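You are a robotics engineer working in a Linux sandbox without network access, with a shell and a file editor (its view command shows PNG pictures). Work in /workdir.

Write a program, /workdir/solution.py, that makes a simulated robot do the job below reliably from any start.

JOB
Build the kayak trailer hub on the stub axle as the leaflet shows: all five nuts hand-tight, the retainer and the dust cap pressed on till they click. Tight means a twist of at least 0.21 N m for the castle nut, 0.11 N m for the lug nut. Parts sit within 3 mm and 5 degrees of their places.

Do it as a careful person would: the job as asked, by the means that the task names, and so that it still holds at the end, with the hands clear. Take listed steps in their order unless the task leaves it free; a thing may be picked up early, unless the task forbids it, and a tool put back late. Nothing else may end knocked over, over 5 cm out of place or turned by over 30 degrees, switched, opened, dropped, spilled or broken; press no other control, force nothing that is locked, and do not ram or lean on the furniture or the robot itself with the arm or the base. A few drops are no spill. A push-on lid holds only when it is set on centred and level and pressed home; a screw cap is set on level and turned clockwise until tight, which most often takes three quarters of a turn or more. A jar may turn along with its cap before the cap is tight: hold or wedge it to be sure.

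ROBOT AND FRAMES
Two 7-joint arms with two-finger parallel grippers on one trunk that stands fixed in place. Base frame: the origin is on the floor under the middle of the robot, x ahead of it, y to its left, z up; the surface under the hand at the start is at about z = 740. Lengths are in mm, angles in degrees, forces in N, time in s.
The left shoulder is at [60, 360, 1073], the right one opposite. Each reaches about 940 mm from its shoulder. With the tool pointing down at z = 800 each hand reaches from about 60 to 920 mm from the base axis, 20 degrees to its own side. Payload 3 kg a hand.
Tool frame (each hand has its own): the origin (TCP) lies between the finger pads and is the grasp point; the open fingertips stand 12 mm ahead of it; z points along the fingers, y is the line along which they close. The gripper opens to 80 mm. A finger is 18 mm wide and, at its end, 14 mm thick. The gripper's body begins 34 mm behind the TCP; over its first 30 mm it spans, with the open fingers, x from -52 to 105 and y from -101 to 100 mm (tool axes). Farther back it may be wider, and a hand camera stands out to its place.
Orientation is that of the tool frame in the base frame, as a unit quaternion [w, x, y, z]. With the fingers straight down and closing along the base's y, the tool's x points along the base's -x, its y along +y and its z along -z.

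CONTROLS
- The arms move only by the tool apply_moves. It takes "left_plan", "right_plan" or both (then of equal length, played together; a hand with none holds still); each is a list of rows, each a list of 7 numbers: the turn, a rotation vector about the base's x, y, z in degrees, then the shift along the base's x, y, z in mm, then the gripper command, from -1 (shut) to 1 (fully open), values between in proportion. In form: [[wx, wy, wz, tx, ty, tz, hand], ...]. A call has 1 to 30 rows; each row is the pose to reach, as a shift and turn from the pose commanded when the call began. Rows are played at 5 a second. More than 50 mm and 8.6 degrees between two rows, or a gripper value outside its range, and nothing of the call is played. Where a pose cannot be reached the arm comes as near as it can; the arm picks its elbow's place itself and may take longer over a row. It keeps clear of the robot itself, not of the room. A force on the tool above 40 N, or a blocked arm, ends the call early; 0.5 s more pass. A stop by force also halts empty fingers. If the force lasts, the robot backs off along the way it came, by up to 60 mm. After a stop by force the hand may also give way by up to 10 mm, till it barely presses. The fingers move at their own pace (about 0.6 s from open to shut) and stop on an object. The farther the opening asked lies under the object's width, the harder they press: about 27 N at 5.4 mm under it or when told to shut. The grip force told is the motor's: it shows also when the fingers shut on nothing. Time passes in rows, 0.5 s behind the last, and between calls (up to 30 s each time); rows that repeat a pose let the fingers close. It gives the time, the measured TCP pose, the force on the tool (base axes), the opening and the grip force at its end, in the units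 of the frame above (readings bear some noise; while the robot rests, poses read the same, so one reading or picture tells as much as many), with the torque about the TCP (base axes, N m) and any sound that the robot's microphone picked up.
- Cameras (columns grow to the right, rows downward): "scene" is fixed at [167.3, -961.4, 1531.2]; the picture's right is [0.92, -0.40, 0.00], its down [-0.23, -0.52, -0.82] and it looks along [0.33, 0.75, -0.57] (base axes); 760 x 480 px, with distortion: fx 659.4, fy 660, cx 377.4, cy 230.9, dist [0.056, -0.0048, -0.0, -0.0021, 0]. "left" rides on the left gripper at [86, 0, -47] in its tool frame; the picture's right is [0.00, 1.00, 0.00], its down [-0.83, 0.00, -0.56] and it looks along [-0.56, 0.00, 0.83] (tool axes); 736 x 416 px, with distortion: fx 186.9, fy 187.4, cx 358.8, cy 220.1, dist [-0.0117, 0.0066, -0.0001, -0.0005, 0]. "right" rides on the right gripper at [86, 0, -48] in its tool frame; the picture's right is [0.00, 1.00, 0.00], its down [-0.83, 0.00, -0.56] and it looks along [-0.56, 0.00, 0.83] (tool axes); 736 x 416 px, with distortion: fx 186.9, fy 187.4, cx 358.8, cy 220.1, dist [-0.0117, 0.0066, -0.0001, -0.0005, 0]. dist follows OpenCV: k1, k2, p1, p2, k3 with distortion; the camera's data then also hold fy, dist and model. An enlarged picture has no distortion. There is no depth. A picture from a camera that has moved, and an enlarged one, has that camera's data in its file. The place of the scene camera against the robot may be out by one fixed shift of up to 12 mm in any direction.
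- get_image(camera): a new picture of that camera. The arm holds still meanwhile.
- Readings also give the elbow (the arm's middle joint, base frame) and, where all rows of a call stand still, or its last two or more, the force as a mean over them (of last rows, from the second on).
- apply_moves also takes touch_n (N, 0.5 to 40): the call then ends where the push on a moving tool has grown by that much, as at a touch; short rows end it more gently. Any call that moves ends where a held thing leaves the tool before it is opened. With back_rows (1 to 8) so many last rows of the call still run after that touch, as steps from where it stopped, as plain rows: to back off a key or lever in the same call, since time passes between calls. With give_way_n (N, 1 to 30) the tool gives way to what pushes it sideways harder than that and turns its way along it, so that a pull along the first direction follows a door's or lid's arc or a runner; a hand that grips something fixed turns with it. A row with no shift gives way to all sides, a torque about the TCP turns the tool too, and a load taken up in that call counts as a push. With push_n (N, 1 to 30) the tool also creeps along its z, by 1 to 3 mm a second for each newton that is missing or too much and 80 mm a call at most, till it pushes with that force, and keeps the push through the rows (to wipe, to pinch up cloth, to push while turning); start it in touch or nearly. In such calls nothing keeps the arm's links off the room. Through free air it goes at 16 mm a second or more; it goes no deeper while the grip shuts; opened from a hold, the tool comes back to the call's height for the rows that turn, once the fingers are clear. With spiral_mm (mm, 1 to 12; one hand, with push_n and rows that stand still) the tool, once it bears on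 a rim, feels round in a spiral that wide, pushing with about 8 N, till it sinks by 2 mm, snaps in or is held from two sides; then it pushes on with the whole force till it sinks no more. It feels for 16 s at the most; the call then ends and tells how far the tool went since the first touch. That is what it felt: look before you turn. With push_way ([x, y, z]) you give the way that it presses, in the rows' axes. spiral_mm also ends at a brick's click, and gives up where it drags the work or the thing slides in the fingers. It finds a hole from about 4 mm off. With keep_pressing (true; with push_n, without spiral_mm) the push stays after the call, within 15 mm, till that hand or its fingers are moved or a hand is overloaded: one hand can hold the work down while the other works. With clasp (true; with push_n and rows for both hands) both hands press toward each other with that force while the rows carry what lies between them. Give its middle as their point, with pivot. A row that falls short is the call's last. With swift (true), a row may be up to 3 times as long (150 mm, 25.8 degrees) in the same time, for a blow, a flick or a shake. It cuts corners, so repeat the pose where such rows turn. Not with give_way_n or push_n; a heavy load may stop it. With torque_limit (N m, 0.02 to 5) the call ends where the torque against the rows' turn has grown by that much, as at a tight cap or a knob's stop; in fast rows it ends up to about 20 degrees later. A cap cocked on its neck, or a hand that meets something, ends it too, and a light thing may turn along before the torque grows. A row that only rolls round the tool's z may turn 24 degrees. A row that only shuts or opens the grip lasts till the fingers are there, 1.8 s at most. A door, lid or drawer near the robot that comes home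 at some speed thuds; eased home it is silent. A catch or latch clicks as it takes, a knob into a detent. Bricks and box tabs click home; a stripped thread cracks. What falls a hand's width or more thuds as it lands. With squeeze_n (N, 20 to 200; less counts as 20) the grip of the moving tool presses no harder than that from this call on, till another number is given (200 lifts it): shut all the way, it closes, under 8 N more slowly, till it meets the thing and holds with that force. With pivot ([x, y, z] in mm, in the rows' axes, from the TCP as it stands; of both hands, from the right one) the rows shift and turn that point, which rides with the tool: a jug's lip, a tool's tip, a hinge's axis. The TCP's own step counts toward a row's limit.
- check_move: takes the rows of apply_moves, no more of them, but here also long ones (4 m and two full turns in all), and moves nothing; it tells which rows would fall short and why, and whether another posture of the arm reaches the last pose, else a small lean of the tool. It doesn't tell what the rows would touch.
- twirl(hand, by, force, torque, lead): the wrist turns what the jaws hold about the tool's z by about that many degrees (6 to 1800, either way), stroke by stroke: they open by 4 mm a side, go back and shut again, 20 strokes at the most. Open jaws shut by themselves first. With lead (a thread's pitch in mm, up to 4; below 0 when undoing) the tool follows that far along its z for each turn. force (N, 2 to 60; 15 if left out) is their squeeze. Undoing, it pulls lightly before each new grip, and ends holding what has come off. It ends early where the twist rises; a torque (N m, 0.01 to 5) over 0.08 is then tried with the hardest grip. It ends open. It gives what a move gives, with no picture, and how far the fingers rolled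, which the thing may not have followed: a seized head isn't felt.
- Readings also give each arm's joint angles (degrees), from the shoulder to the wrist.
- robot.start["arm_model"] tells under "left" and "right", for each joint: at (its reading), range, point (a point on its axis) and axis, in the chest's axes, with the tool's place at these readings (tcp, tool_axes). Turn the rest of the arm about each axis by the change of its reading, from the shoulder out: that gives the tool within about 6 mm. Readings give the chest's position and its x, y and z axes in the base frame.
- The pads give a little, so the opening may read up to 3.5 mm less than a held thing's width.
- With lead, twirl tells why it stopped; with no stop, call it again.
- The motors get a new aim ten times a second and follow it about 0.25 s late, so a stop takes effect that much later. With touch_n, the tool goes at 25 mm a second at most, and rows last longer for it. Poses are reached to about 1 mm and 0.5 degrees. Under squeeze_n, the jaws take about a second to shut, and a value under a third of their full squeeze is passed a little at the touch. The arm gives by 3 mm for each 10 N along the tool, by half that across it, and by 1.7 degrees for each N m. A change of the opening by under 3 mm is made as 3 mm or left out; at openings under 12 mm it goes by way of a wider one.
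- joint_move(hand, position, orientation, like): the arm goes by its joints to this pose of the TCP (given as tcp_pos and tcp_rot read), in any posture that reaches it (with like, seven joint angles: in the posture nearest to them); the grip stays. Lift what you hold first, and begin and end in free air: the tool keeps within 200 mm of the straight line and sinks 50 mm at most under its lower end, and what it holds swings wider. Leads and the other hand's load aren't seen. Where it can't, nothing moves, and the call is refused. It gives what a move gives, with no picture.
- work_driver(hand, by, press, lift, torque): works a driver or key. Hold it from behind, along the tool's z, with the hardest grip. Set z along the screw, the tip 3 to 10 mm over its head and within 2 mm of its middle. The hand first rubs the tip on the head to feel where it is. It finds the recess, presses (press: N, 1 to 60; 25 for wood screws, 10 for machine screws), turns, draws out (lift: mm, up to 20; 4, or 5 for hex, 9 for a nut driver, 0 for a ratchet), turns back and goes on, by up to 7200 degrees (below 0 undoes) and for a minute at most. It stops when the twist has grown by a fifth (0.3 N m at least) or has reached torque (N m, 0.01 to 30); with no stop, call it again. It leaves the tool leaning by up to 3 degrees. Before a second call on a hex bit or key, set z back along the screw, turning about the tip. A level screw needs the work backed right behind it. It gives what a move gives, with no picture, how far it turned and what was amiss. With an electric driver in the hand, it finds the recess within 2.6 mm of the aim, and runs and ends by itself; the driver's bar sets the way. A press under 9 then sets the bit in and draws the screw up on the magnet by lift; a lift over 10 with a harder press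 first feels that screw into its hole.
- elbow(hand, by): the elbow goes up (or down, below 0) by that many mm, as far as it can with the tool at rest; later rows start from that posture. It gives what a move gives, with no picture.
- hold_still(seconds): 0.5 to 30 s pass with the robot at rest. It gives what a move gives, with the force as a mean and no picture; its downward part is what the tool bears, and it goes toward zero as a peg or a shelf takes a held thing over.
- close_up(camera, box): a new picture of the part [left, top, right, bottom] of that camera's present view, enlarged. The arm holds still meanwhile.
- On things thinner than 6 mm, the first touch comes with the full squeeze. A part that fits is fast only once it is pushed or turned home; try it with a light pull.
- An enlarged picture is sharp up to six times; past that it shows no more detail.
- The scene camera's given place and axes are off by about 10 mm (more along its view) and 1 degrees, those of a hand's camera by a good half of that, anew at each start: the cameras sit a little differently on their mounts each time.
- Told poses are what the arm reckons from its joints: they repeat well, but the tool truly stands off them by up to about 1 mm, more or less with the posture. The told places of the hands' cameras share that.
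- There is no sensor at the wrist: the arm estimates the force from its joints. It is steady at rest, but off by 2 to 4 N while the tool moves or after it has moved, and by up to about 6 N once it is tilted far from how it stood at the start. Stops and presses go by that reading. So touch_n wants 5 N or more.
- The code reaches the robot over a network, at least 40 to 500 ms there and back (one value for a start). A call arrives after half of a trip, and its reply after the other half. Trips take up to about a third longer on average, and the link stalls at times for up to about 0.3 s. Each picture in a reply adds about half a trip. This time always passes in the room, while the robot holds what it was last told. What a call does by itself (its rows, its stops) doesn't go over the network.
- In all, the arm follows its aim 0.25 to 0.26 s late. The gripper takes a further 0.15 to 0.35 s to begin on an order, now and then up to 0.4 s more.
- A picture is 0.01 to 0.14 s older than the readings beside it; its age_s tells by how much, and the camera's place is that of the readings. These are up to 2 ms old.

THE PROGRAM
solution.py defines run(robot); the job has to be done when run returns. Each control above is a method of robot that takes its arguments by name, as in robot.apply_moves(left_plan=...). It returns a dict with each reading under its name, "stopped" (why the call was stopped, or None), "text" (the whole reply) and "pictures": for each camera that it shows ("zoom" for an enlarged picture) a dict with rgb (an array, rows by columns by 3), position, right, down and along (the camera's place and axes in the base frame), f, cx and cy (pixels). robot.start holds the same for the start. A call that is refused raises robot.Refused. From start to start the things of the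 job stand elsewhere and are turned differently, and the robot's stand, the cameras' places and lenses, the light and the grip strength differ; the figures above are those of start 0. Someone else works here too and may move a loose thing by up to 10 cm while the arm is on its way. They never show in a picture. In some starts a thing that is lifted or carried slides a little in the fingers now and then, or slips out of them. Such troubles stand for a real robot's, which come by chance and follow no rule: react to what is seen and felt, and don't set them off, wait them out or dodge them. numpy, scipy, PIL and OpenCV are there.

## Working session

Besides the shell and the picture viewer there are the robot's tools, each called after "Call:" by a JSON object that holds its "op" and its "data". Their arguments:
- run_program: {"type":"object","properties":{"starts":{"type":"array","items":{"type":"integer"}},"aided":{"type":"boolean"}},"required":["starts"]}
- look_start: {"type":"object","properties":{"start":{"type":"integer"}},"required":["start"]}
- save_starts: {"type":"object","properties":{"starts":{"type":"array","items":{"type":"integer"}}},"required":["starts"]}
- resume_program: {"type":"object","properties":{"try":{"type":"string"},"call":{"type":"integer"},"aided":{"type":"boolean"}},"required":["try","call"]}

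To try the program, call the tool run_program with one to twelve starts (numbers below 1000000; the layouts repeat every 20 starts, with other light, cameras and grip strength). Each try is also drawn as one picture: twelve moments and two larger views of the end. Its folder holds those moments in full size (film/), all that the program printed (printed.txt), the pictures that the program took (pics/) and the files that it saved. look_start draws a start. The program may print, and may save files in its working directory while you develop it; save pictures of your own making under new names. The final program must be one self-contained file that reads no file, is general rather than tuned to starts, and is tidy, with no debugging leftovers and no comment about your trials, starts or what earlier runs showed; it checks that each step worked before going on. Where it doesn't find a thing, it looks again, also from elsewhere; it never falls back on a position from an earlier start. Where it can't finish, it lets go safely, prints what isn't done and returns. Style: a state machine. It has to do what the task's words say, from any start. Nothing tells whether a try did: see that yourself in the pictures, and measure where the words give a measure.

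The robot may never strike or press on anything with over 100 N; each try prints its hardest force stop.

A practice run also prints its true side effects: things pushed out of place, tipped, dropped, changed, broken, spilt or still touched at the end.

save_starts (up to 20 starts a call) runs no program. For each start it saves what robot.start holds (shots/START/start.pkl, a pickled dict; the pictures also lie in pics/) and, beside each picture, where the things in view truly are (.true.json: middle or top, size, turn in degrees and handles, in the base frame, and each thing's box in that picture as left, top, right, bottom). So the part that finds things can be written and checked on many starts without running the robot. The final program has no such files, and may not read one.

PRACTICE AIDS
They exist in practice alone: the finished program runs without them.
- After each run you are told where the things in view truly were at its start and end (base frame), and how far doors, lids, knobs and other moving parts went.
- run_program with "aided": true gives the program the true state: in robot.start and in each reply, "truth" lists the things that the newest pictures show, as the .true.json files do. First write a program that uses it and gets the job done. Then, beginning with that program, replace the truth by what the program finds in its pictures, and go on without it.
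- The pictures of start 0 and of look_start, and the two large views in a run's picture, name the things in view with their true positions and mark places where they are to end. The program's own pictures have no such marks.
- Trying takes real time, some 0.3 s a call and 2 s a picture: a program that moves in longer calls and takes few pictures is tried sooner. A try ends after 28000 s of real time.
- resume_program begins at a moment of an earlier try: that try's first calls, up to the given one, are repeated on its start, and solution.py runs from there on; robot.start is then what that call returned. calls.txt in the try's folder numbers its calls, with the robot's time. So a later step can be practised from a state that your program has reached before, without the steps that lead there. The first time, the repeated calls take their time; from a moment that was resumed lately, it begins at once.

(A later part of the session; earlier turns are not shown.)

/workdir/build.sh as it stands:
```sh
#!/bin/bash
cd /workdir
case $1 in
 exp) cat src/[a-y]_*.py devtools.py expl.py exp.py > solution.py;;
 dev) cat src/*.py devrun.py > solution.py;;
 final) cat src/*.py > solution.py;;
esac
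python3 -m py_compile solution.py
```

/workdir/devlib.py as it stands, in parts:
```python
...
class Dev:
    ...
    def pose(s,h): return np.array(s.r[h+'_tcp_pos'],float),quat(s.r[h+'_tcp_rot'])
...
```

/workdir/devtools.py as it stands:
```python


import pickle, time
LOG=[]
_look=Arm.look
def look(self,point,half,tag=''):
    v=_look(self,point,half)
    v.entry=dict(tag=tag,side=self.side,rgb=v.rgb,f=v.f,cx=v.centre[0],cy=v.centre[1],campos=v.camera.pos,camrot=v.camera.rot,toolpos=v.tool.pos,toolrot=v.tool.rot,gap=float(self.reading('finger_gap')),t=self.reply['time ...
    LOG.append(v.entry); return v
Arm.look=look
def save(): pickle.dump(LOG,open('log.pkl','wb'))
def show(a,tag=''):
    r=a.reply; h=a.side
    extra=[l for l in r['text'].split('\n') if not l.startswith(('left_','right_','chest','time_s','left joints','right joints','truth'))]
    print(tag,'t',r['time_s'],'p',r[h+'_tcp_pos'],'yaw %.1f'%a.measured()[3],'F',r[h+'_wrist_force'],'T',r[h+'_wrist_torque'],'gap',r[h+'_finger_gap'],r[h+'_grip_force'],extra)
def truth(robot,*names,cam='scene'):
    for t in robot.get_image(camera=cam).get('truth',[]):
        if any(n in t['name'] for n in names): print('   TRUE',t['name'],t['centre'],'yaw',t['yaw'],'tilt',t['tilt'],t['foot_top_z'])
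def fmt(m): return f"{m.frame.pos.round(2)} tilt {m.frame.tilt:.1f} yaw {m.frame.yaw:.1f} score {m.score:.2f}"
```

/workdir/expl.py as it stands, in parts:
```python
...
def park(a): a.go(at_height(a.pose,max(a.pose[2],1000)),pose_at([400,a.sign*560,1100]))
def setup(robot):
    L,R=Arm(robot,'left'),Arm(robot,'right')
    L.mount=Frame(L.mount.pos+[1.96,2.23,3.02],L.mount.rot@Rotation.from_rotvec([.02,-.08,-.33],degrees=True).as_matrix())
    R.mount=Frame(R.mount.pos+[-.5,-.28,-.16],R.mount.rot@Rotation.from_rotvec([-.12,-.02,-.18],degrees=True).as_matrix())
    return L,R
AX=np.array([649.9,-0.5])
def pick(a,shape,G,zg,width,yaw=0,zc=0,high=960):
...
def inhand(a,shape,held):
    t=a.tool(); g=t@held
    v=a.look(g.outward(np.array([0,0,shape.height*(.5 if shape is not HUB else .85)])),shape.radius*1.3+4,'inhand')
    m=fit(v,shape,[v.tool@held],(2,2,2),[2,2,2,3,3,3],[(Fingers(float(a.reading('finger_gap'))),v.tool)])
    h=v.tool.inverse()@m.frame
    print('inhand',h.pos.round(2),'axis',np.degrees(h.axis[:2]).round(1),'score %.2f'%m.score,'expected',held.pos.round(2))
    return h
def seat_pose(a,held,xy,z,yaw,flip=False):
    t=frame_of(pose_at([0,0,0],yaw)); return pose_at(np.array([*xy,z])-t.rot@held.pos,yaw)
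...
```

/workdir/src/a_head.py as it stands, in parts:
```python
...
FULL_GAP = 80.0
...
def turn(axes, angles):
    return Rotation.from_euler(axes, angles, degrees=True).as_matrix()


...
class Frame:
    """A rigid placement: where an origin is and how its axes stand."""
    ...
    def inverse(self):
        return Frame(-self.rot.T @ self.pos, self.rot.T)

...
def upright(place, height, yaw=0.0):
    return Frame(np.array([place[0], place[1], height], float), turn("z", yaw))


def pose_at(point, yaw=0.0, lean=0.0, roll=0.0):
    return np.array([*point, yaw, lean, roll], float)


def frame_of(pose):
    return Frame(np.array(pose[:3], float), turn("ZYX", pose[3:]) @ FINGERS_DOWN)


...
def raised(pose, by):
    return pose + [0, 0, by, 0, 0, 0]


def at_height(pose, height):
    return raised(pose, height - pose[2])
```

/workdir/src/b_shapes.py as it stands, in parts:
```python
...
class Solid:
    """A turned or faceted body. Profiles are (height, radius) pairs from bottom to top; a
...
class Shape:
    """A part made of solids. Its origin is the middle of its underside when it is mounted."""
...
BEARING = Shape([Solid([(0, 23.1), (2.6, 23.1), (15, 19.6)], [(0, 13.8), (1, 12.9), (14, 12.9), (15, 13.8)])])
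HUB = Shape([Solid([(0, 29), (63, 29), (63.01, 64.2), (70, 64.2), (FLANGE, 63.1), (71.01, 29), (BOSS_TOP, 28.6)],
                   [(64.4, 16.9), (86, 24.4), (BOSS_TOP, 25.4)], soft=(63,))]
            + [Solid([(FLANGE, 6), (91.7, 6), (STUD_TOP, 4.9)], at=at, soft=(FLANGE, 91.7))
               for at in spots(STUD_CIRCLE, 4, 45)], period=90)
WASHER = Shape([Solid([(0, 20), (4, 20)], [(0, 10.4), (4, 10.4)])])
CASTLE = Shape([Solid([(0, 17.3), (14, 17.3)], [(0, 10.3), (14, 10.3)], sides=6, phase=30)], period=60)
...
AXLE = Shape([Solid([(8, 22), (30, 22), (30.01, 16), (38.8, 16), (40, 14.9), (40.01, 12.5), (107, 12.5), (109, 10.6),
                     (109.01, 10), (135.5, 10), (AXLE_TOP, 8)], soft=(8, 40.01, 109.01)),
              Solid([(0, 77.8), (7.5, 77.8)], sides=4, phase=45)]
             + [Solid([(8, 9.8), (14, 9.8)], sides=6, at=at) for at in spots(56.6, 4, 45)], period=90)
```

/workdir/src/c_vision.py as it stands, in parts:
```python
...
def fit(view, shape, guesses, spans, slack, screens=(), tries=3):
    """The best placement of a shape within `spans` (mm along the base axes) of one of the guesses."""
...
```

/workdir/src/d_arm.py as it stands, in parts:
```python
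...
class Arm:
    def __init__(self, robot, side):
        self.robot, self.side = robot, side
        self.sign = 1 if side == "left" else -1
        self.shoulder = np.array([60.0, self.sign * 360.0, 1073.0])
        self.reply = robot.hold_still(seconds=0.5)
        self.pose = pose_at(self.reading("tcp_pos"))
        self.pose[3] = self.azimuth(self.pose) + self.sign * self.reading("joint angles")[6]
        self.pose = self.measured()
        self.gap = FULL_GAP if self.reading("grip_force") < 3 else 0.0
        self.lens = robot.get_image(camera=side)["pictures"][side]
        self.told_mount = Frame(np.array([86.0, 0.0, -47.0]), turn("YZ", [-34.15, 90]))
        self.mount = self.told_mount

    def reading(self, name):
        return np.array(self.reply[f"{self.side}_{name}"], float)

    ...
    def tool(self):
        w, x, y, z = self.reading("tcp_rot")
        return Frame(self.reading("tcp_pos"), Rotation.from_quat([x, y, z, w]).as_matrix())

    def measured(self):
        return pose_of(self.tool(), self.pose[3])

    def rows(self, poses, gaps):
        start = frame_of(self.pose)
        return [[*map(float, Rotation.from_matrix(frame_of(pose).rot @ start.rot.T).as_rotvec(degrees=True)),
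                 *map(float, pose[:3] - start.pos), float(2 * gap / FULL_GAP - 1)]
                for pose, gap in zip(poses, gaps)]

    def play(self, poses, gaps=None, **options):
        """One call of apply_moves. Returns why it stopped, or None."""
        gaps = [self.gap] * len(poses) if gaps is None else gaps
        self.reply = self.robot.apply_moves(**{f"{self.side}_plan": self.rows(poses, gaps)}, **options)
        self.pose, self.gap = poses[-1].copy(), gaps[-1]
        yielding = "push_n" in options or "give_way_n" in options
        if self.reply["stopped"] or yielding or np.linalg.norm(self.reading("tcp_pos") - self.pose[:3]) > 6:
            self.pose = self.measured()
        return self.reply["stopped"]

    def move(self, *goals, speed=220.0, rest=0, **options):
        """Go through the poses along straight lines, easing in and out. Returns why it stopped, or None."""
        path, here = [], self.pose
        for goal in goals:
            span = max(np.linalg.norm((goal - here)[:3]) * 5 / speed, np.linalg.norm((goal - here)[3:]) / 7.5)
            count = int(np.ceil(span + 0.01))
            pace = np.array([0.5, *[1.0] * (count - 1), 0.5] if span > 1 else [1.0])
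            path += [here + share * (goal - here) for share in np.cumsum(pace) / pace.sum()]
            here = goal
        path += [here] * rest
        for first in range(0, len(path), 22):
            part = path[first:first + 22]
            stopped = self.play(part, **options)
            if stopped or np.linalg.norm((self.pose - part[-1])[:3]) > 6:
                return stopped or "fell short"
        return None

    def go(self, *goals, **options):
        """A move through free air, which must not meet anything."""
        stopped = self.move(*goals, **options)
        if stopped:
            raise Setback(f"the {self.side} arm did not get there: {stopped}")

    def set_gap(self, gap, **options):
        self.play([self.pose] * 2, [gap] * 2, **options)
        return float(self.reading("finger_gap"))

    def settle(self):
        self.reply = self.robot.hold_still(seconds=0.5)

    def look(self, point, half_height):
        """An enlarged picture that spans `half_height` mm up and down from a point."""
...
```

View /tmp/m.png

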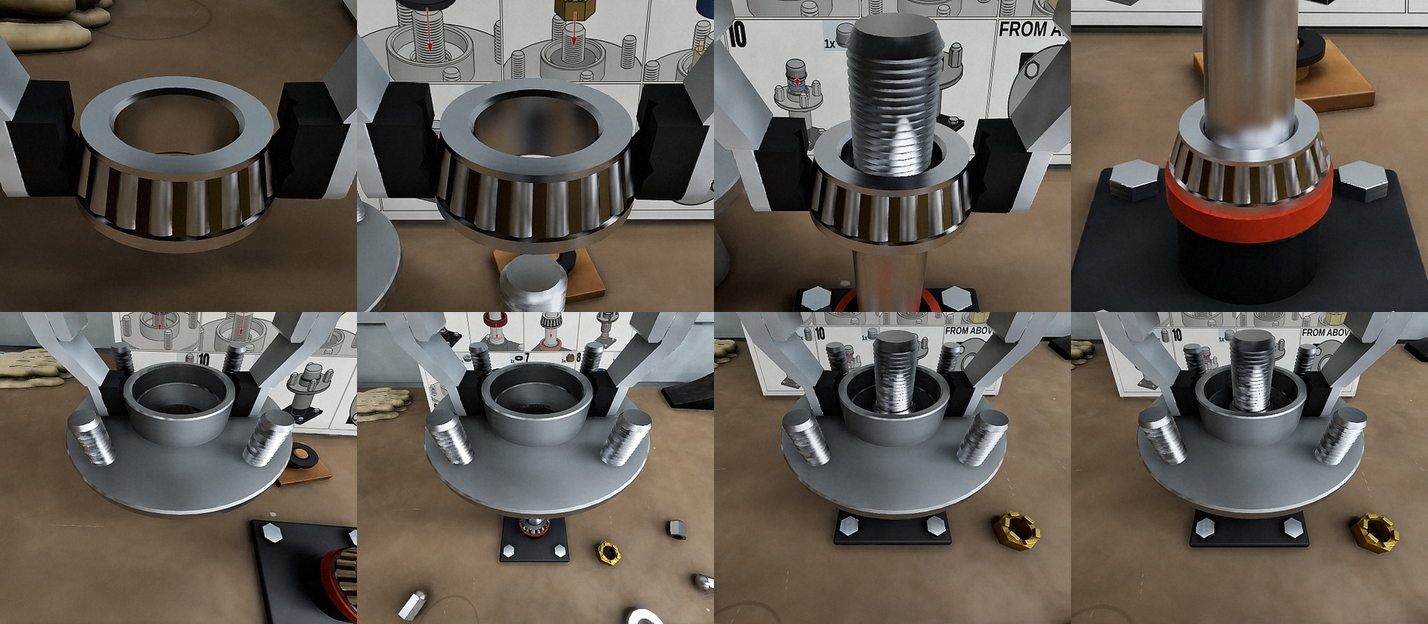

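```bash
cd /workdir
python3 - <<'EOF'
s=open('src/d_arm.py').read()
a=s.index('    def play('); b=s.index('    def go(')
s=s[:a]+'''    def play(self, poses, gaps=None, **options):
        """One call of apply_moves. Returns why it stopped, or None."""
        gaps = [self.gap] * len(poses) if gaps is None else gaps
        self.reply = self.robot.apply_moves(**{f"{self.side}_plan": self.rows(poses, gaps)}, **options)
        self.pose, self.gap = poses[-1].copy(), gaps[-1]
        if self.reply["stopped"] or "push_n" in options or "give_way_n" in options:
            self.pose, self.strained = self.measured(), True
        return self.reply["stopped"]

    def move(self, *goals, speed=220.0, rest=0, **options):
        """Go through the poses along straight lines, easing in and out. Returns why it stopped, or None."""
        path, here = [], self.pose
        for goal in goals:
            span = max(np.linalg.norm((goal - here)[:3]) * 5 / speed, np.linalg.norm((goal - here)[3:]) / 7.5)
            count = int(np.ceil(span + 0.01))
            pace = np.array([0.5, *[1.0] * (count - 1), 0.5] if span > 1 else [1.0])
            path += [here + share * (goal - here) for share in np.cumsum(pace) / pace.sum()]
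            here = goal
        path += [here] * rest
        for first in range(0, len(path), 22):
            stopped = self.play(path[first:first + 22], **options)
            if stopped:
                return stopped
            if np.linalg.norm(self.reading("tcp_pos") - self.pose[:3]) > (15 if self.strained else 6):
                self.pose, self.strained = self.measured(), True
                return "fell short"
        return None

    def lift(self, by, **options):
        """Go straight up out of any contact, after which the commanded pose is the measured one again."""
        self.go(raised(self.pose, by), rest=3, **options)
        if self.strained:
            self.pose, self.strained = self.measured(), False

'''+s[b:]
s=s.replace("        self.gap = FULL_GAP if","        self.strained = False\n        self.gap = FULL_GAP if")
open('src/d_arm.py','w').write(s)
EOF
cat >> expl.py <<'EOF'
TIP=Shape([Solid([(120,10),(135.5,10),(138,8)],soft=(120,))])
def flipped(xy,h): return Frame(np.array([*xy,740.+h]),turn('x',180))
def tip(a,yaw=0,z=915):
    a.go(at_height(a.pose,960),pose_at([*AX,960],yaw),pose_at([*AX,z],yaw),rest=3)
    v=a.look([*AX,865],45,'axle'); m=fit(v,HUB,[upright(AX,772,0)],(2,2,1),[2,2,1,1,1,3],[(AXLE,upright(AX,740))]); print('hub',fmt(m))
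    m=fit(a.look([*AX,872],18,'tip'),TIP,[upright(AX,740)],(2,2,0),[2,2,.2,.01,.01,.01]); print('tip',fmt(m)); return m.frame.pos[:2]
EOF
tail -3 runs/007_start0/calls.txt | tr '\n' ';'
cat > exp.py <<'EOF'
def run(robot):
    try:
        L,R=setup(robot); L.strained=True; L.set_gap(76); L.lift(90); park(L); a=R
        AX[:]=tip(a)
        h=pick(a,BEARING,[flipped([516,-139],15)],740+20,46,yaw=-50)
        a.go(at_height(a.pose,940),seat_pose(a,h,AX,915,0),rest=3); h=inhand(a,BEARING,h)
        p=seat_pose(a,h,AX,897,0); a.go(p); a.move(at_height(p,740+119+12.7),touch_n=6,rest=2); show(a,'over'); a.look([*AX,860],35,'over')
        a.set_gap(58); a.lift(45); a.look([*AX,855],35,'after'); truth(robot,'bear','hub',cam='right')
        a.go(at_height(a.pose,960)); a.set_gap(58)
        a.go(pose_at([770,-22,960],25,-8),pose_at([788,-14,830],25,-8),rest=3); show(a)
        m=fit(a.look([788,-14,760],35,'close'),WASHER,[upright([788,-14],757.5)],(5,5,1),[5,5,1,.1,.1,1]); print(fmt(m))
        a.go(pose_at([*m.frame.pos[:2],780],25,-4)); a.move(pose_at([*m.frame.pos[:2],768],25,-4),touch_n=8,rest=2); show(a,'down'); t=a.tool(); a.set_gap(0); show(a,'shut'); h=t.inverse()@m.frame
        a.lift(30,speed=60); h=inhand(a,WASHER,h)
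        a.go(pose_at([770,-22,940],25,-4))
        def sp(z): t=frame_of(pose_at([0,0,0],0,-4)); return pose_at(np.array([*AX,z])-t.rot@h.pos,0,-4)
        a.go(sp(900),rest=3); h=inhand(a,WASHER,h)
        p=sp(882); a.go(p); a.move(at_height(p,740+119+13.5),touch_n=6,rest=2); show(a,'over'); a.look([*AX,860],35,'over')
        a.set_gap(54); a.lift(45); a.look([*AX,855],35,'after'); truth(robot,'wash','bear',cam='right')
        h=pick(a,CASTLE,[upright([607,-116],740,36)],740+17.5,35,yaw=-110,high=960)
        a.go(at_height(a.pose,940),seat_pose(a,h,AX,900,60),rest=3); h=inhand(a,CASTLE,h)
        p=seat_pose(a,h,AX,882,60); a.go(p); a.move(raised(p,-25),touch_n=5); show(a,'touch'); a.settle(); show(a); h=inhand(a,CASTLE,h); truth(robot,'castle',cam='right')
    finally: save()
EOF
./build.sh exp
```

```text
90 118.3 s get_image;91 120.5 s apply_moves;92 121.9 s apply_moves;
```

Call:
{"op": "resume_program", "data": {"try": "007_start0", "call": 46, "aided": true}}

```text
start 0: the program crashed; ended at 136 s after 56 calls; force stops 0; side effects: hub washer is still touched; hub nut is still touched; picture: runs/008_start0/film.png
truly, at the start (base frame, mm): grease seal middle [546.0, 26.0, 744.0], turned 7.0 degrees; taper bearing middle [715.0, 290.0, 748.0], turned 172.0 degrees; taper bearing middle [516.0, -139.0, 747.0], turned -81.0 degrees; alloy wheel hub middle [727.0, 133.0, 786.0], turned -176.0 degrees; spindle washer middle [788.0, -14.0, 760.0], turned -75.0 degrees; castle nut middle [607.0, -116.0, 749.0], turned 156.0 degrees; blue nut retainer middle [568.0, -327.0, 746.0], turned -53.0 degrees; lug nut middle [545.0, 162.0, 749.0], turned -27.0 degrees; lug nut middle [650.0, 409.0, 749.0], turned -144.0 degrees; lug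 nut middle [566.0, -250.0, 749.0], turned 76.0 degrees; lug nut middle [645.0, -245.0, 749.0], turned -25.0 degrees; dust cap middle [461.0, 14.0, 756.0], turned 127.0 degrees
truly, at the end (base frame, mm): taper bearing middle [775.0, 343.0, 748.0], turned 172.0 degrees; alloy wheel hub middle [726.0, 133.0, 786.0], turned -175.0 degrees; castle nut middle [605.0, -119.0, 782.0], turned 156.0 degrees; blue nut retainer middle [568.0, -327.0, 746.0], turned -53.0 degrees; lug nut middle [545.0, 162.0, 749.0], turned -27.0 degrees; lug nut middle [650.0, 409.0, 749.0], turned -144.0 degrees; lug nut middle [566.0, -250.0, 749.0], turned 76.0 degrees; lug nut middle [645.0, -245.0, 749.0], turned -25.0 degrees; dust cap middle [461.0, 14.0, 756.0], turned 127.0 degrees; washer stand middle [788.0, -15.0, 752.0], turned -75.0 degrees; leaflet middle [946.0, 18.0, 873.0], turned -90.0 degrees
.   -0.1   4.96]
inhand [-0.13 -0.01  5.3 ] axis [ 0.1 -0. ] score 0.74 expected [-0.1   0.    5.26]
over t 98.0 p [649.7, -0.4, 872.2] yaw -0.0 F [-1.3, -1.2, -0.8] T [0.15, 0.02, -0.06] gap 45.2 27.1 []
   TRUE taper bearing [775.0, 343.0, 748.0] yaw 172.0 tilt 0 [740.0, 755.0]
   TRUE taper bearing [650.0, 0.0, 789.0] yaw -30.0 tilt 177 [780.0, 798.0]
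   TRUE alloy wheel hub [727.0, 133.0, 786.0] yaw -176.0 tilt 0 [740.0, 833.0]
 t 106.0 p [788.1, -14.2, 829.9] yaw 25.1 F [-0.2, -1.9, 0.1] T [0.04, 0.29, -0.01] gap 58.1 0.0 []
[788.37 -14.53 757.79] tilt 0.0 yaw 0.0 score 0.88
down t 108.7 p [789.0, -15.1, 771.0] yaw 25.1 F [0.4, -0.9, 0.1] T [0.05, 0.18, 0.01] gap 58.1 0.0 ["stopped in row 3 (right hand): the force on the tool changed by as much as was asked; the commanded pose now lies on the row's line, as far along as the tool got"]
shut t 110.7 p [789.0, -15.0, 771.2] yaw 25.1 F [0.3, -0.6, 0.1] T [0.01, 0.18, 0.0] gap 38.4 27.7 []
inhand [ 1.62 -0.06 13.1 ] axis [-4.3  0.5] score 0.91 expected [ 1.3   0.67 13.16]
inhand [ 1.51 -0.04 13.18] axis [-4.3  0.5] score 0.93 expected [ 1.62 -0.06 13.1 ]
over t 119.3 p [650.8, -1.2, 873.0] yaw -0.2 F [-0.5, 0.5, -1.1] T [-0.08, 0.14, -0.03] gap 38.0 26.5 []
   TRUE taper bearing [775.0, 343.0, 748.0] yaw 172.0 tilt 0 [740.0, 755.0]
   TRUE taper bearing [650.0, 0.0, 789.0] yaw -30.0 tilt 177 [780.0, 798.0]
   TRUE spindle washer [649.0, -1.0, 851.0] yaw -103.0 tilt 2 [848.0, 854.0]
   TRUE washer stand [788.0, -15.0, 752.0] yaw -75.0 tilt 0 [740.0, 764.0]
close [ 606.9  -115.81  740.05] tilt 0.0 yaw 36.0 score 0.66
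None
down t 132.7 p [606.8, -116.6, 757.1] yaw -113.9 F [0.0, -1.6, 0.8] T [0.05, 0.09, -0.04] gap 54.0 0.1 []
shut t 134.3 p [606.7, -116.6, 757.2] yaw -113.9 F [0.0, -1.5, 1.3] T [0.03, 0.06, -0.03] gap 29.6 27.1 []
Traceback (most recent call last):
  File "solution.py", line 565, in run
    h=pick(a,CASTLE,[upright([607,-116],740,36)],740+17.5,35,yaw=-110,high=960)
  File "solution.py", line 527, in pick
    a.go(raised(a.pose,40),speed=80,rest=3); show(a,'lifted')
    ~~~~^^^^^^^^^^^^^^^^^^^^^^^^^^^^^^^^^^^
  File "solution.py", line 451, in go
    raise Setback(f"the {self.side} arm did not get there: {stopped}")
<run_path>.Setback: the right arm did not get there: fell short
```

```bash
cd /workdir
cat > exp.py <<'EOF'
def run(robot):
    L,R=setup(robot); park(L); a=R; a.set_gap(40)
    for yaw,offs in ((0,(0,45,-45,88,-88)),(180,(0,25,50)),(90,(0,))):
        for off in offs:
            out=[]
            for z in (838,818,788):
                x0={0:560,180:505,90:505}[yaw]
                a.go(at_height(a.pose,max(a.pose[2],z)),pose_at([470,off,max(a.pose[2],z)],yaw),pose_at([x0,off,z],yaw))
                s=a.move(pose_at([632,off,z],yaw),touch_n=5,speed=100)
                out.append((z-878,round(650-10-a.reading('tcp_pos')[0],1) if s else None))
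                a.move(a.pose-[25,0,0,0,0,0],rest=3); a.pose=a.measured()
            print(yaw,off,out)
        a.go(pose_at([470,0,950],yaw))
    for lean,yaw in ((0,0),(30,0),(40,0),(50,0),(60,0),(70,0),(-25,0),(-35,0),(-45,0)):
        x=440 if lean>0 else 480
        a.go(pose_at([x,-480,900],yaw,a.pose[4]),pose_at([x,-480,900],yaw,lean),pose_at([x,-480,800],yaw,lean))
        s=a.move(pose_at([x,-480,745],yaw,lean),touch_n=5,speed=100); print('lean',lean,a.measured().round(1),bool(s)); a.lift(40)
EOF
./build.sh exp
```

```text
(no output)
```

Call:
{"op": "run_program", "data": {"starts": [0], "aided": true}}

```text
start 0: the program ran to its end; ended at 283 s after 118 calls; force stops 2, the hardest at 48 N; side effects: none; picture: runs/009_start0/film.png
truly, at the start (base frame, mm): grease seal middle [546.0, 26.0, 744.0], turned 7.0 degrees; taper bearing middle [715.0, 290.0, 748.0], turned 172.0 degrees; taper bearing middle [516.0, -139.0, 747.0], turned -81.0 degrees; alloy wheel hub middle [727.0, 133.0, 786.0], turned -176.0 degrees; spindle washer middle [788.0, -14.0, 760.0], turned -75.0 degrees; castle nut middle [607.0, -116.0, 749.0], turned 156.0 degrees; blue nut retainer middle [568.0, -327.0, 746.0], turned -53.0 degrees; lug nut middle [545.0, 162.0, 749.0], turned -27.0 degrees; lug nut middle [650.0, 409.0, 749.0], turned -144.0 degrees; lug nut middle [566.0, -250.0, 749.0], turned 76.0 degrees; lug nut middle [645.0, -245.0, 749.0], turned -25.0 degrees; dust cap middle [461.0, 14.0, 756.0], turned 127.0 degrees
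truly, at the end (base frame, mm): grease seal middle [546.0, 26.0, 744.0], turned 7.0 degrees; taper bearing middle [715.0, 290.0, 748.0], turned 172.0 degrees; taper bearing middle [516.0, -139.0, 747.0], turned -81.0 degrees; alloy wheel hub middle [727.0, 133.0, 786.0], turned -176.0 degrees; spindle washer middle [788.0, -14.0, 760.0], turned -75.0 degrees; castle nut middle [607.0, -116.0, 749.0], turned 156.0 degrees; blue nut retainer middle [568.0, -327.0, 746.0], turned -53.0 degrees; lug nut middle [545.0, 162.0, 749.0], turned -27.0 degrees; lug nut middle [650.0, 409.0, 749.0], turned -144.0 degrees; lug nut middle [566.0, -250.0, 749.0], turned 76.0 degrees; lug nut middle [645.0, -245.0, 749.0], turned -25.0 degrees; dust cap middle [461.0, 14.0, 756.0], turned 127.0 degrees
0 0 [(-40, np.float64(16.9)), (-60, np.float64(51.4)), (-90, np.float64(54.2))]
0 45 [(-40, np.float64(16.8)), (-60, np.float64(18.3)), (-90, np.float64(26.5))]
0 -45 [(-40, np.float64(16.7)), (-60, np.float64(17.5)), (-90, np.float64(20.0))]
0 88 [(-40, np.float64(17.0)), (-60, np.float64(20.1)), (-90, np.float64(24.3))]
0 -88 [(-40, np.float64(17.0)), (-60, np.float64(17.0)), (-90, np.float64(19.9))]
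180 0 [(-40, np.float64(17.2)), (-60, np.float64(102.0)), (-90, np.float64(108.6))]
180 25 [(-40, np.float64(17.1)), (-60, np.float64(18.3)), (-90, np.float64(20.8))]
180 50 [(-40, np.float64(17.1)), (-60, np.float64(17.8)), (-90, np.float64(20.7))]
90 0 [(-40, np.float64(95.0)), (-60, np.float64(99.9)), (-90, np.float64(102.8))]
lean 0 [ 4.802e+02 -4.803e+02  7.522e+02 -1.000e-01  0.000e+00  1.000e-01] True
lean 30 [ 4.404e+02 -4.805e+02  7.551e+02 -1.000e-01  3.010e+01 -0.000e+00] True
lean 40 [ 439.6 -480.2  755.1    0.    39.7    0. ] True
lean 50 [ 4.404e+02 -4.798e+02  7.550e+02 -3.000e-01  5.010e+01 -4.000e-01] True
lean 60 [ 4.401e+02 -4.805e+02  7.625e+02  3.000e-01  6.000e+01  3.000e-01] True
lean 70 [ 4.404e+02 -4.791e+02  7.736e+02 -2.000e-01  7.000e+01 -3.000e-01] True
lean -25 [ 4.805e+02 -4.796e+02  7.550e+02  0.000e+00 -2.510e+01 -1.000e-01] True
lean -35 [ 4.797e+02 -4.796e+02  7.553e+02 -1.000e-01 -3.470e+01  0.000e+00] True
lean -45 [ 4.808e+02 -4.800e+02  7.549e+02  1.000e-01 -4.500e+01 -1.000e-01] True
```

```bash
cd /workdir; ls -la; cat build.sh; wc -l src/*.py *.py
```

```text
total 112
drwxr-xr-x  8 agent agent  4096 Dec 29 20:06 .
drwxr-xr-x 22 root  root   4096 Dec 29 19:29 ..
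drwxr-xr-x  2 agent agent  4096 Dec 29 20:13 __pycache__
-rw-r--r--  1 agent agent  2953 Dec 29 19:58 ba.py
-rwxr-xr-x  1 agent agent   224 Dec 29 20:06 build.sh
-rw-r--r--  1 agent agent  3013 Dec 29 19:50 devlib.py
-rw-r--r--  1 agent agent  1131 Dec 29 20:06 devtools.py
-rw-r--r--  1 agent agent  1055 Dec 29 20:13 exp.py
-rw-r--r--  1 agent agent  2570 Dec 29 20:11 expl.py
-rw-r--r--  1 agent agent   633 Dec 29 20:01 finger.pkl
-rw-r--r--  1 agent agent  3980 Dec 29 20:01 fingerfit.py
-rw-r--r--  1 agent agent   842 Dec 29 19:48 mont.py
drwxr-xr-x  2 agent agent  4096 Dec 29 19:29 pics
-rw-r--r--  1 agent agent  3550 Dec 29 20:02 prof.py
drwxr-xr-x 10 agent agent  4096 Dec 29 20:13 runs
drwxr-xr-x 22 agent agent  4096 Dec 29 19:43 shots
-rw-r--r--  1 agent agent   460 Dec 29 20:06 shw.py
-rw-r--r--  1 agent agent 26845 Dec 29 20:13 solution.py
drwxr-xr-x  2 agent agent  4096 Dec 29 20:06 src
drwxr-xr-x  3 agent agent  4096 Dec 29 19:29 start0
-rw-r--r--  1 agent agent   647 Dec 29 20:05 tlib.py
#!/bin/bash
cd /workdir
case $1 in
 exp) cat src/[a-y]_*.py devtools.py expl.py exp.py > solution.py;;
 dev) cat src/*.py devrun.py > solution.py;;
 final) cat src/*.py > solution.py;;
esac
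python3 -m py_compile solution.py
  104 src/a_head.py
  122 src/b_shapes.py
  128 src/c_vision.py
  134 src/d_arm.py
   53 ba.py
   51 devlib.py
   19 devtools.py
   17 exp.py
   39 expl.py
   59 fingerfit.py
   17 mont.py
   47 prof.py
    6 shw.py
  563 solution.py
   10 tlib.py
 1369 total
```

```bash
cd /workdir; cat src/a_head.py src/b_shapes.py
```

```text
"""Builds the kayak trailer hub on its stub axle, in the order of the leaflet.

Lengths are in mm, angles in degrees, forces in N and twists in N m. A tool pose is
[x, y, z, yaw, lean, roll]: all angles zero is fingers down with the camera towards the robot,
and a positive lean raises the camera.
"""
from dataclasses import dataclass, field

import cv2
import numpy as np
from scipy.spatial.transform import Rotation

TABLE = 740.0
UP = np.array([0.0, 0.0, 1.0])
FINGERS_DOWN = np.diag([-1.0, 1.0, -1.0])
FULL_GAP = 80.0
FINGERTIP = 12.0


class Setback(Exception):
    """A step did not work out; the state machine decides how to go on."""


# ---------------------------------------------------------------- geometry

def turn(axes, angles):
    return Rotation.from_euler(axes, angles, degrees=True).as_matrix()


def heading(angle):
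    return np.array([np.cos(np.radians(angle)), np.sin(np.radians(angle)), 0.0])


def bearing_of(vector):
    return float(np.degrees(np.arctan2(vector[1], vector[0])))


def wrap(angle, period=360.0):
    return (angle + period / 2) % period - period / 2


def unit(vectors):
    return vectors / np.maximum(np.linalg.norm(vectors, axis=-1, keepdims=True), 1e-9)


def apart(a, b):
    """Distance between two places as seen from above."""
    return float(np.hypot(a[0] - b[0], a[1] - b[1]))


@dataclass
class Frame:
    """A rigid placement: where an origin is and how its axes stand."""
    pos: np.ndarray
    rot: np.ndarray = field(default_factory=lambda: np.eye(3))

    def __matmul__(self, other):
        return Frame(self.pos + self.rot @ other.pos, self.rot @ other.rot)

    def inverse(self):
        return Frame(-self.rot.T @ self.pos, self.rot.T)

    def outward(self, points):
        return points @ self.rot.T + self.pos

    def inward(self, points):
        return (points - self.pos) @ self.rot

    @property
    def axis(self):
        return self.rot[:, 2]

    @property
    def tilt(self):
        return float(np.degrees(np.arccos(np.clip(self.rot[2, 2], -1, 1))))

    @property
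    def yaw(self):
        return bearing_of(self.rot[:, 0])


def upright(place, height, yaw=0.0):
    return Frame(np.array([place[0], place[1], height], float), turn("z", yaw))


def pose_at(point, yaw=0.0, lean=0.0, roll=0.0):
    return np.array([*point, yaw, lean, roll], float)


def frame_of(pose):
    return Frame(np.array(pose[:3], float), turn("ZYX", pose[3:]) @ FINGERS_DOWN)


def pose_of(frame, yaw_near):
    yaw, lean, roll = Rotation.from_matrix(frame.rot @ FINGERS_DOWN).as_euler("ZYX", degrees=True)
    return pose_at(frame.pos, yaw_near + wrap(yaw - yaw_near), lean, roll)


def raised(pose, by):
    return pose + [0, 0, by, 0, 0, 0]


def at_height(pose, height):
    return raised(pose, height - pose[2])


# ---------------------------------------------------------------- shapes of the parts

class Solid:
    """A turned or faceted body. Profiles are (height, radius) pairs from bottom to top; a
    faceted body's radius is taken over its corners, one of which lies at the angle `phase`."""

    def __init__(self, outer, inner=(), sides=0, phase=0.0, at=(0.0, 0.0), soft=()):
        self.outer = np.array(outer, float)
        self.inner = np.array(inner, float).reshape(-1, 2)
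        self.sides, self.phase = sides, np.radians(phase)
        self.at = np.array([*at, 0.0])
        self.soft = soft

    def contains(self, points, inset=0.3):
        x, y, z = np.moveaxis(points - self.at, -1, 0)
        radius = reach = np.hypot(x, y)
        if self.sides:
            half = np.pi / self.sides
            reach = radius * np.cos((np.arctan2(y, x) - self.phase) % (2 * half) - half) / np.cos(half)
        inside = (z > self.outer[0, 0] + inset) & (z < self.outer[-1, 0] - inset)
        inside &= reach < np.interp(z, *self.outer.T) - inset
        if len(self.inner):
            inside &= (radius > np.interp(z, *self.inner.T) + inset) | (z > self.inner[-1, 0] + inset)
        return inside

    def edges(self, eye, spacing):
        """Points on the creases and outlines as seen from `eye`, with the edges' directions."""
        def ring(z, r, angles):
            return np.stack([r * np.cos(angles), r * np.sin(angles), np.full(len(angles), z)], -1)

        def line(a, b):
            count = int(round(np.linalg.norm(b - a) / spacing))
            share = (np.arange(count)[:, None] + 0.5) / max(count, 1)
            return a + share * (b - a), np.tile(unit(b - a), (count, 1))

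        def circle(z, r):
            angles = np.linspace(0, 2 * np.pi, max(8, int(2 * np.pi * r / spacing)), endpoint=False)
            return ring(z, r, angles), ring(0, 1, angles + np.pi / 2)

        pieces = [circle(z, r) for z, r in self.inner]
        creases = [(z, r) for z, r in self.outer if z not in self.soft]
        corners = self.phase + np.linspace(0, 2 * np.pi, self.sides + 1)
        for z, r in creases:
            rim = ring(z, r, corners)
            pieces += [line(a, b) for a, b in zip(rim, rim[1:])] if self.sides else [circle(z, r)]
        ex, ey, ez = eye - self.at
        for (z0, r0), (z1, r1) in zip(self.outer, self.outer[1:]):
            angles = corners[:-1]
            if not self.sides:
                graze = (r0 + (r1 - r0) / max(z1 - z0, 1e-3) * (ez - z0)) / max(np.hypot(ex, ey), 1e-3)
                if abs(graze) >= 1:
                    continue
                angles = np.arctan2(ey, ex) + np.array([-1, 1]) * np.arccos(graze)
            pieces += [line(a, b) for a, b in zip(ring(z0, r0, angles), ring(z1, r1, angles))]
        points, directions = map(np.concatenate, zip(*pieces))
        return points + self.at, directions


class Shape:
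    """A part made of solids. Its origin is the middle of its underside when it is mounted."""

    def __init__(self, solids, period=0.0):
        self.solids, self.period = solids, period
        self.height = max(s.outer[-1, 0] for s in solids)
        self.radius = max(s.outer[:, 1].max() + np.hypot(*s.at[:2]) for s in solids)

    def contains(self, points):
        return np.any([solid.contains(points) for solid in self.solids], axis=0)

    def edges(self, frame, eye, spacing, screens=()):
        """The edges that show from `eye`; `screens` are (body, frame) pairs that may hide some."""
        local = frame.inward(eye)
        points, directions = map(np.concatenate, zip(*[s.edges(local, spacing) for s in self.solids]))
        steps = np.cumsum(np.linspace(0.8, 4.0, 30))[None, :, None]
        sight = points[:, None] + unit(local - points)[:, None] * steps
        hidden = self.contains(sight).any(1)
        for body, place in screens:
            hidden |= body.contains((place.inverse() @ frame).outward(sight)).any(1)
        return points[~hidden], directions[~hidden]


class Fingers:
    """The two fingers as a screen in front of a held part, in the tool frame."""

    def __init__(self, gap):
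        self.gap = gap

    def contains(self, points):
        x, y, z = np.moveaxis(points, -1, 0)
        out = np.abs(y) - self.gap / 2
        inner, outer = np.interp(z, [-22, -7], [9, -1.5]), np.interp(z, [-22, -5], [27, 16])
        return (np.abs(x) < 10.5) & (z < FINGERTIP + 1) & (out > inner) & (out < outer)


def spots(radius, count, first):
    return [tuple(radius * heading(first + 360.0 * k / count)[:2]) for k in range(count)]


STUD_CIRCLE = 50.8
AXLE_TOP = 138.0
FLANGE = 71.0
BOSS_TOP = 87.0
STUD_TOP = 93.0

SEAL = Shape([Solid([(0, 24.5), (8, 24.5)], [(0, 16.4), (8, 16.4)]), Solid([(7.9, 20.5), (8, 20.5)], [(8, 16.4)], soft=(7.9,))])
BEARING = Shape([Solid([(0, 23.1), (2.6, 23.1), (15, 19.6)], [(0, 13.8), (1, 12.9), (14, 12.9), (15, 13.8)])])
HUB = Shape([Solid([(0, 29), (63, 29), (63.01, 64.2), (70, 64.2), (FLANGE, 63.1), (71.01, 29), (BOSS_TOP, 28.6)],
                   [(64.4, 16.9), (86, 24.4), (BOSS_TOP, 25.4)], soft=(63,))]
            + [Solid([(FLANGE, 6), (91.7, 6), (STUD_TOP, 4.9)], at=at, soft=(FLANGE, 91.7))
               for at in spots(STUD_CIRCLE, 4, 45)], period=90)
WASHER = Shape([Solid([(0, 20), (4, 20)], [(0, 10.4), (4, 10.4)])])
CASTLE = Shape([Solid([(0, 17.3), (14, 17.3)], [(0, 10.3), (14, 10.3)], sides=6, phase=30)], period=60)
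RETAINER = Shape([Solid([(0, 20.5), (12, 20.5)], [(0, 10.5), (12, 10.5)])])
LUG = Shape([Solid([(0, 10.97), (24, 10.97)], [(0, 6.3), (22, 6.3)], sides=6, phase=30),
             Solid([(24, 8.7), (26, 8.2), (28, 6.5), (29.5, 3.5), (30, 0.5)], soft=(26, 28, 29.5, 30))], period=60)
CAP = Shape([Solid([(0, 24), (6, 24), (6.01, 27), (8, 27), (8.01, 24), (28, 24), (33, 15)])])
AXLE = Shape([Solid([(8, 22), (30, 22), (30.01, 16), (38.8, 16), (40, 14.9), (40.01, 12.5), (107, 12.5), (109, 10.6),
                     (109.01, 10), (135.5, 10), (AXLE_TOP, 8)], soft=(8, 40.01, 109.01)),
              Solid([(0, 77.8), (7.5, 77.8)], sides=4, phase=45)]
             + [Solid([(8, 9.8), (14, 9.8)], sides=6, at=at) for at in spots(56.6, 4, 45)], period=90)
```

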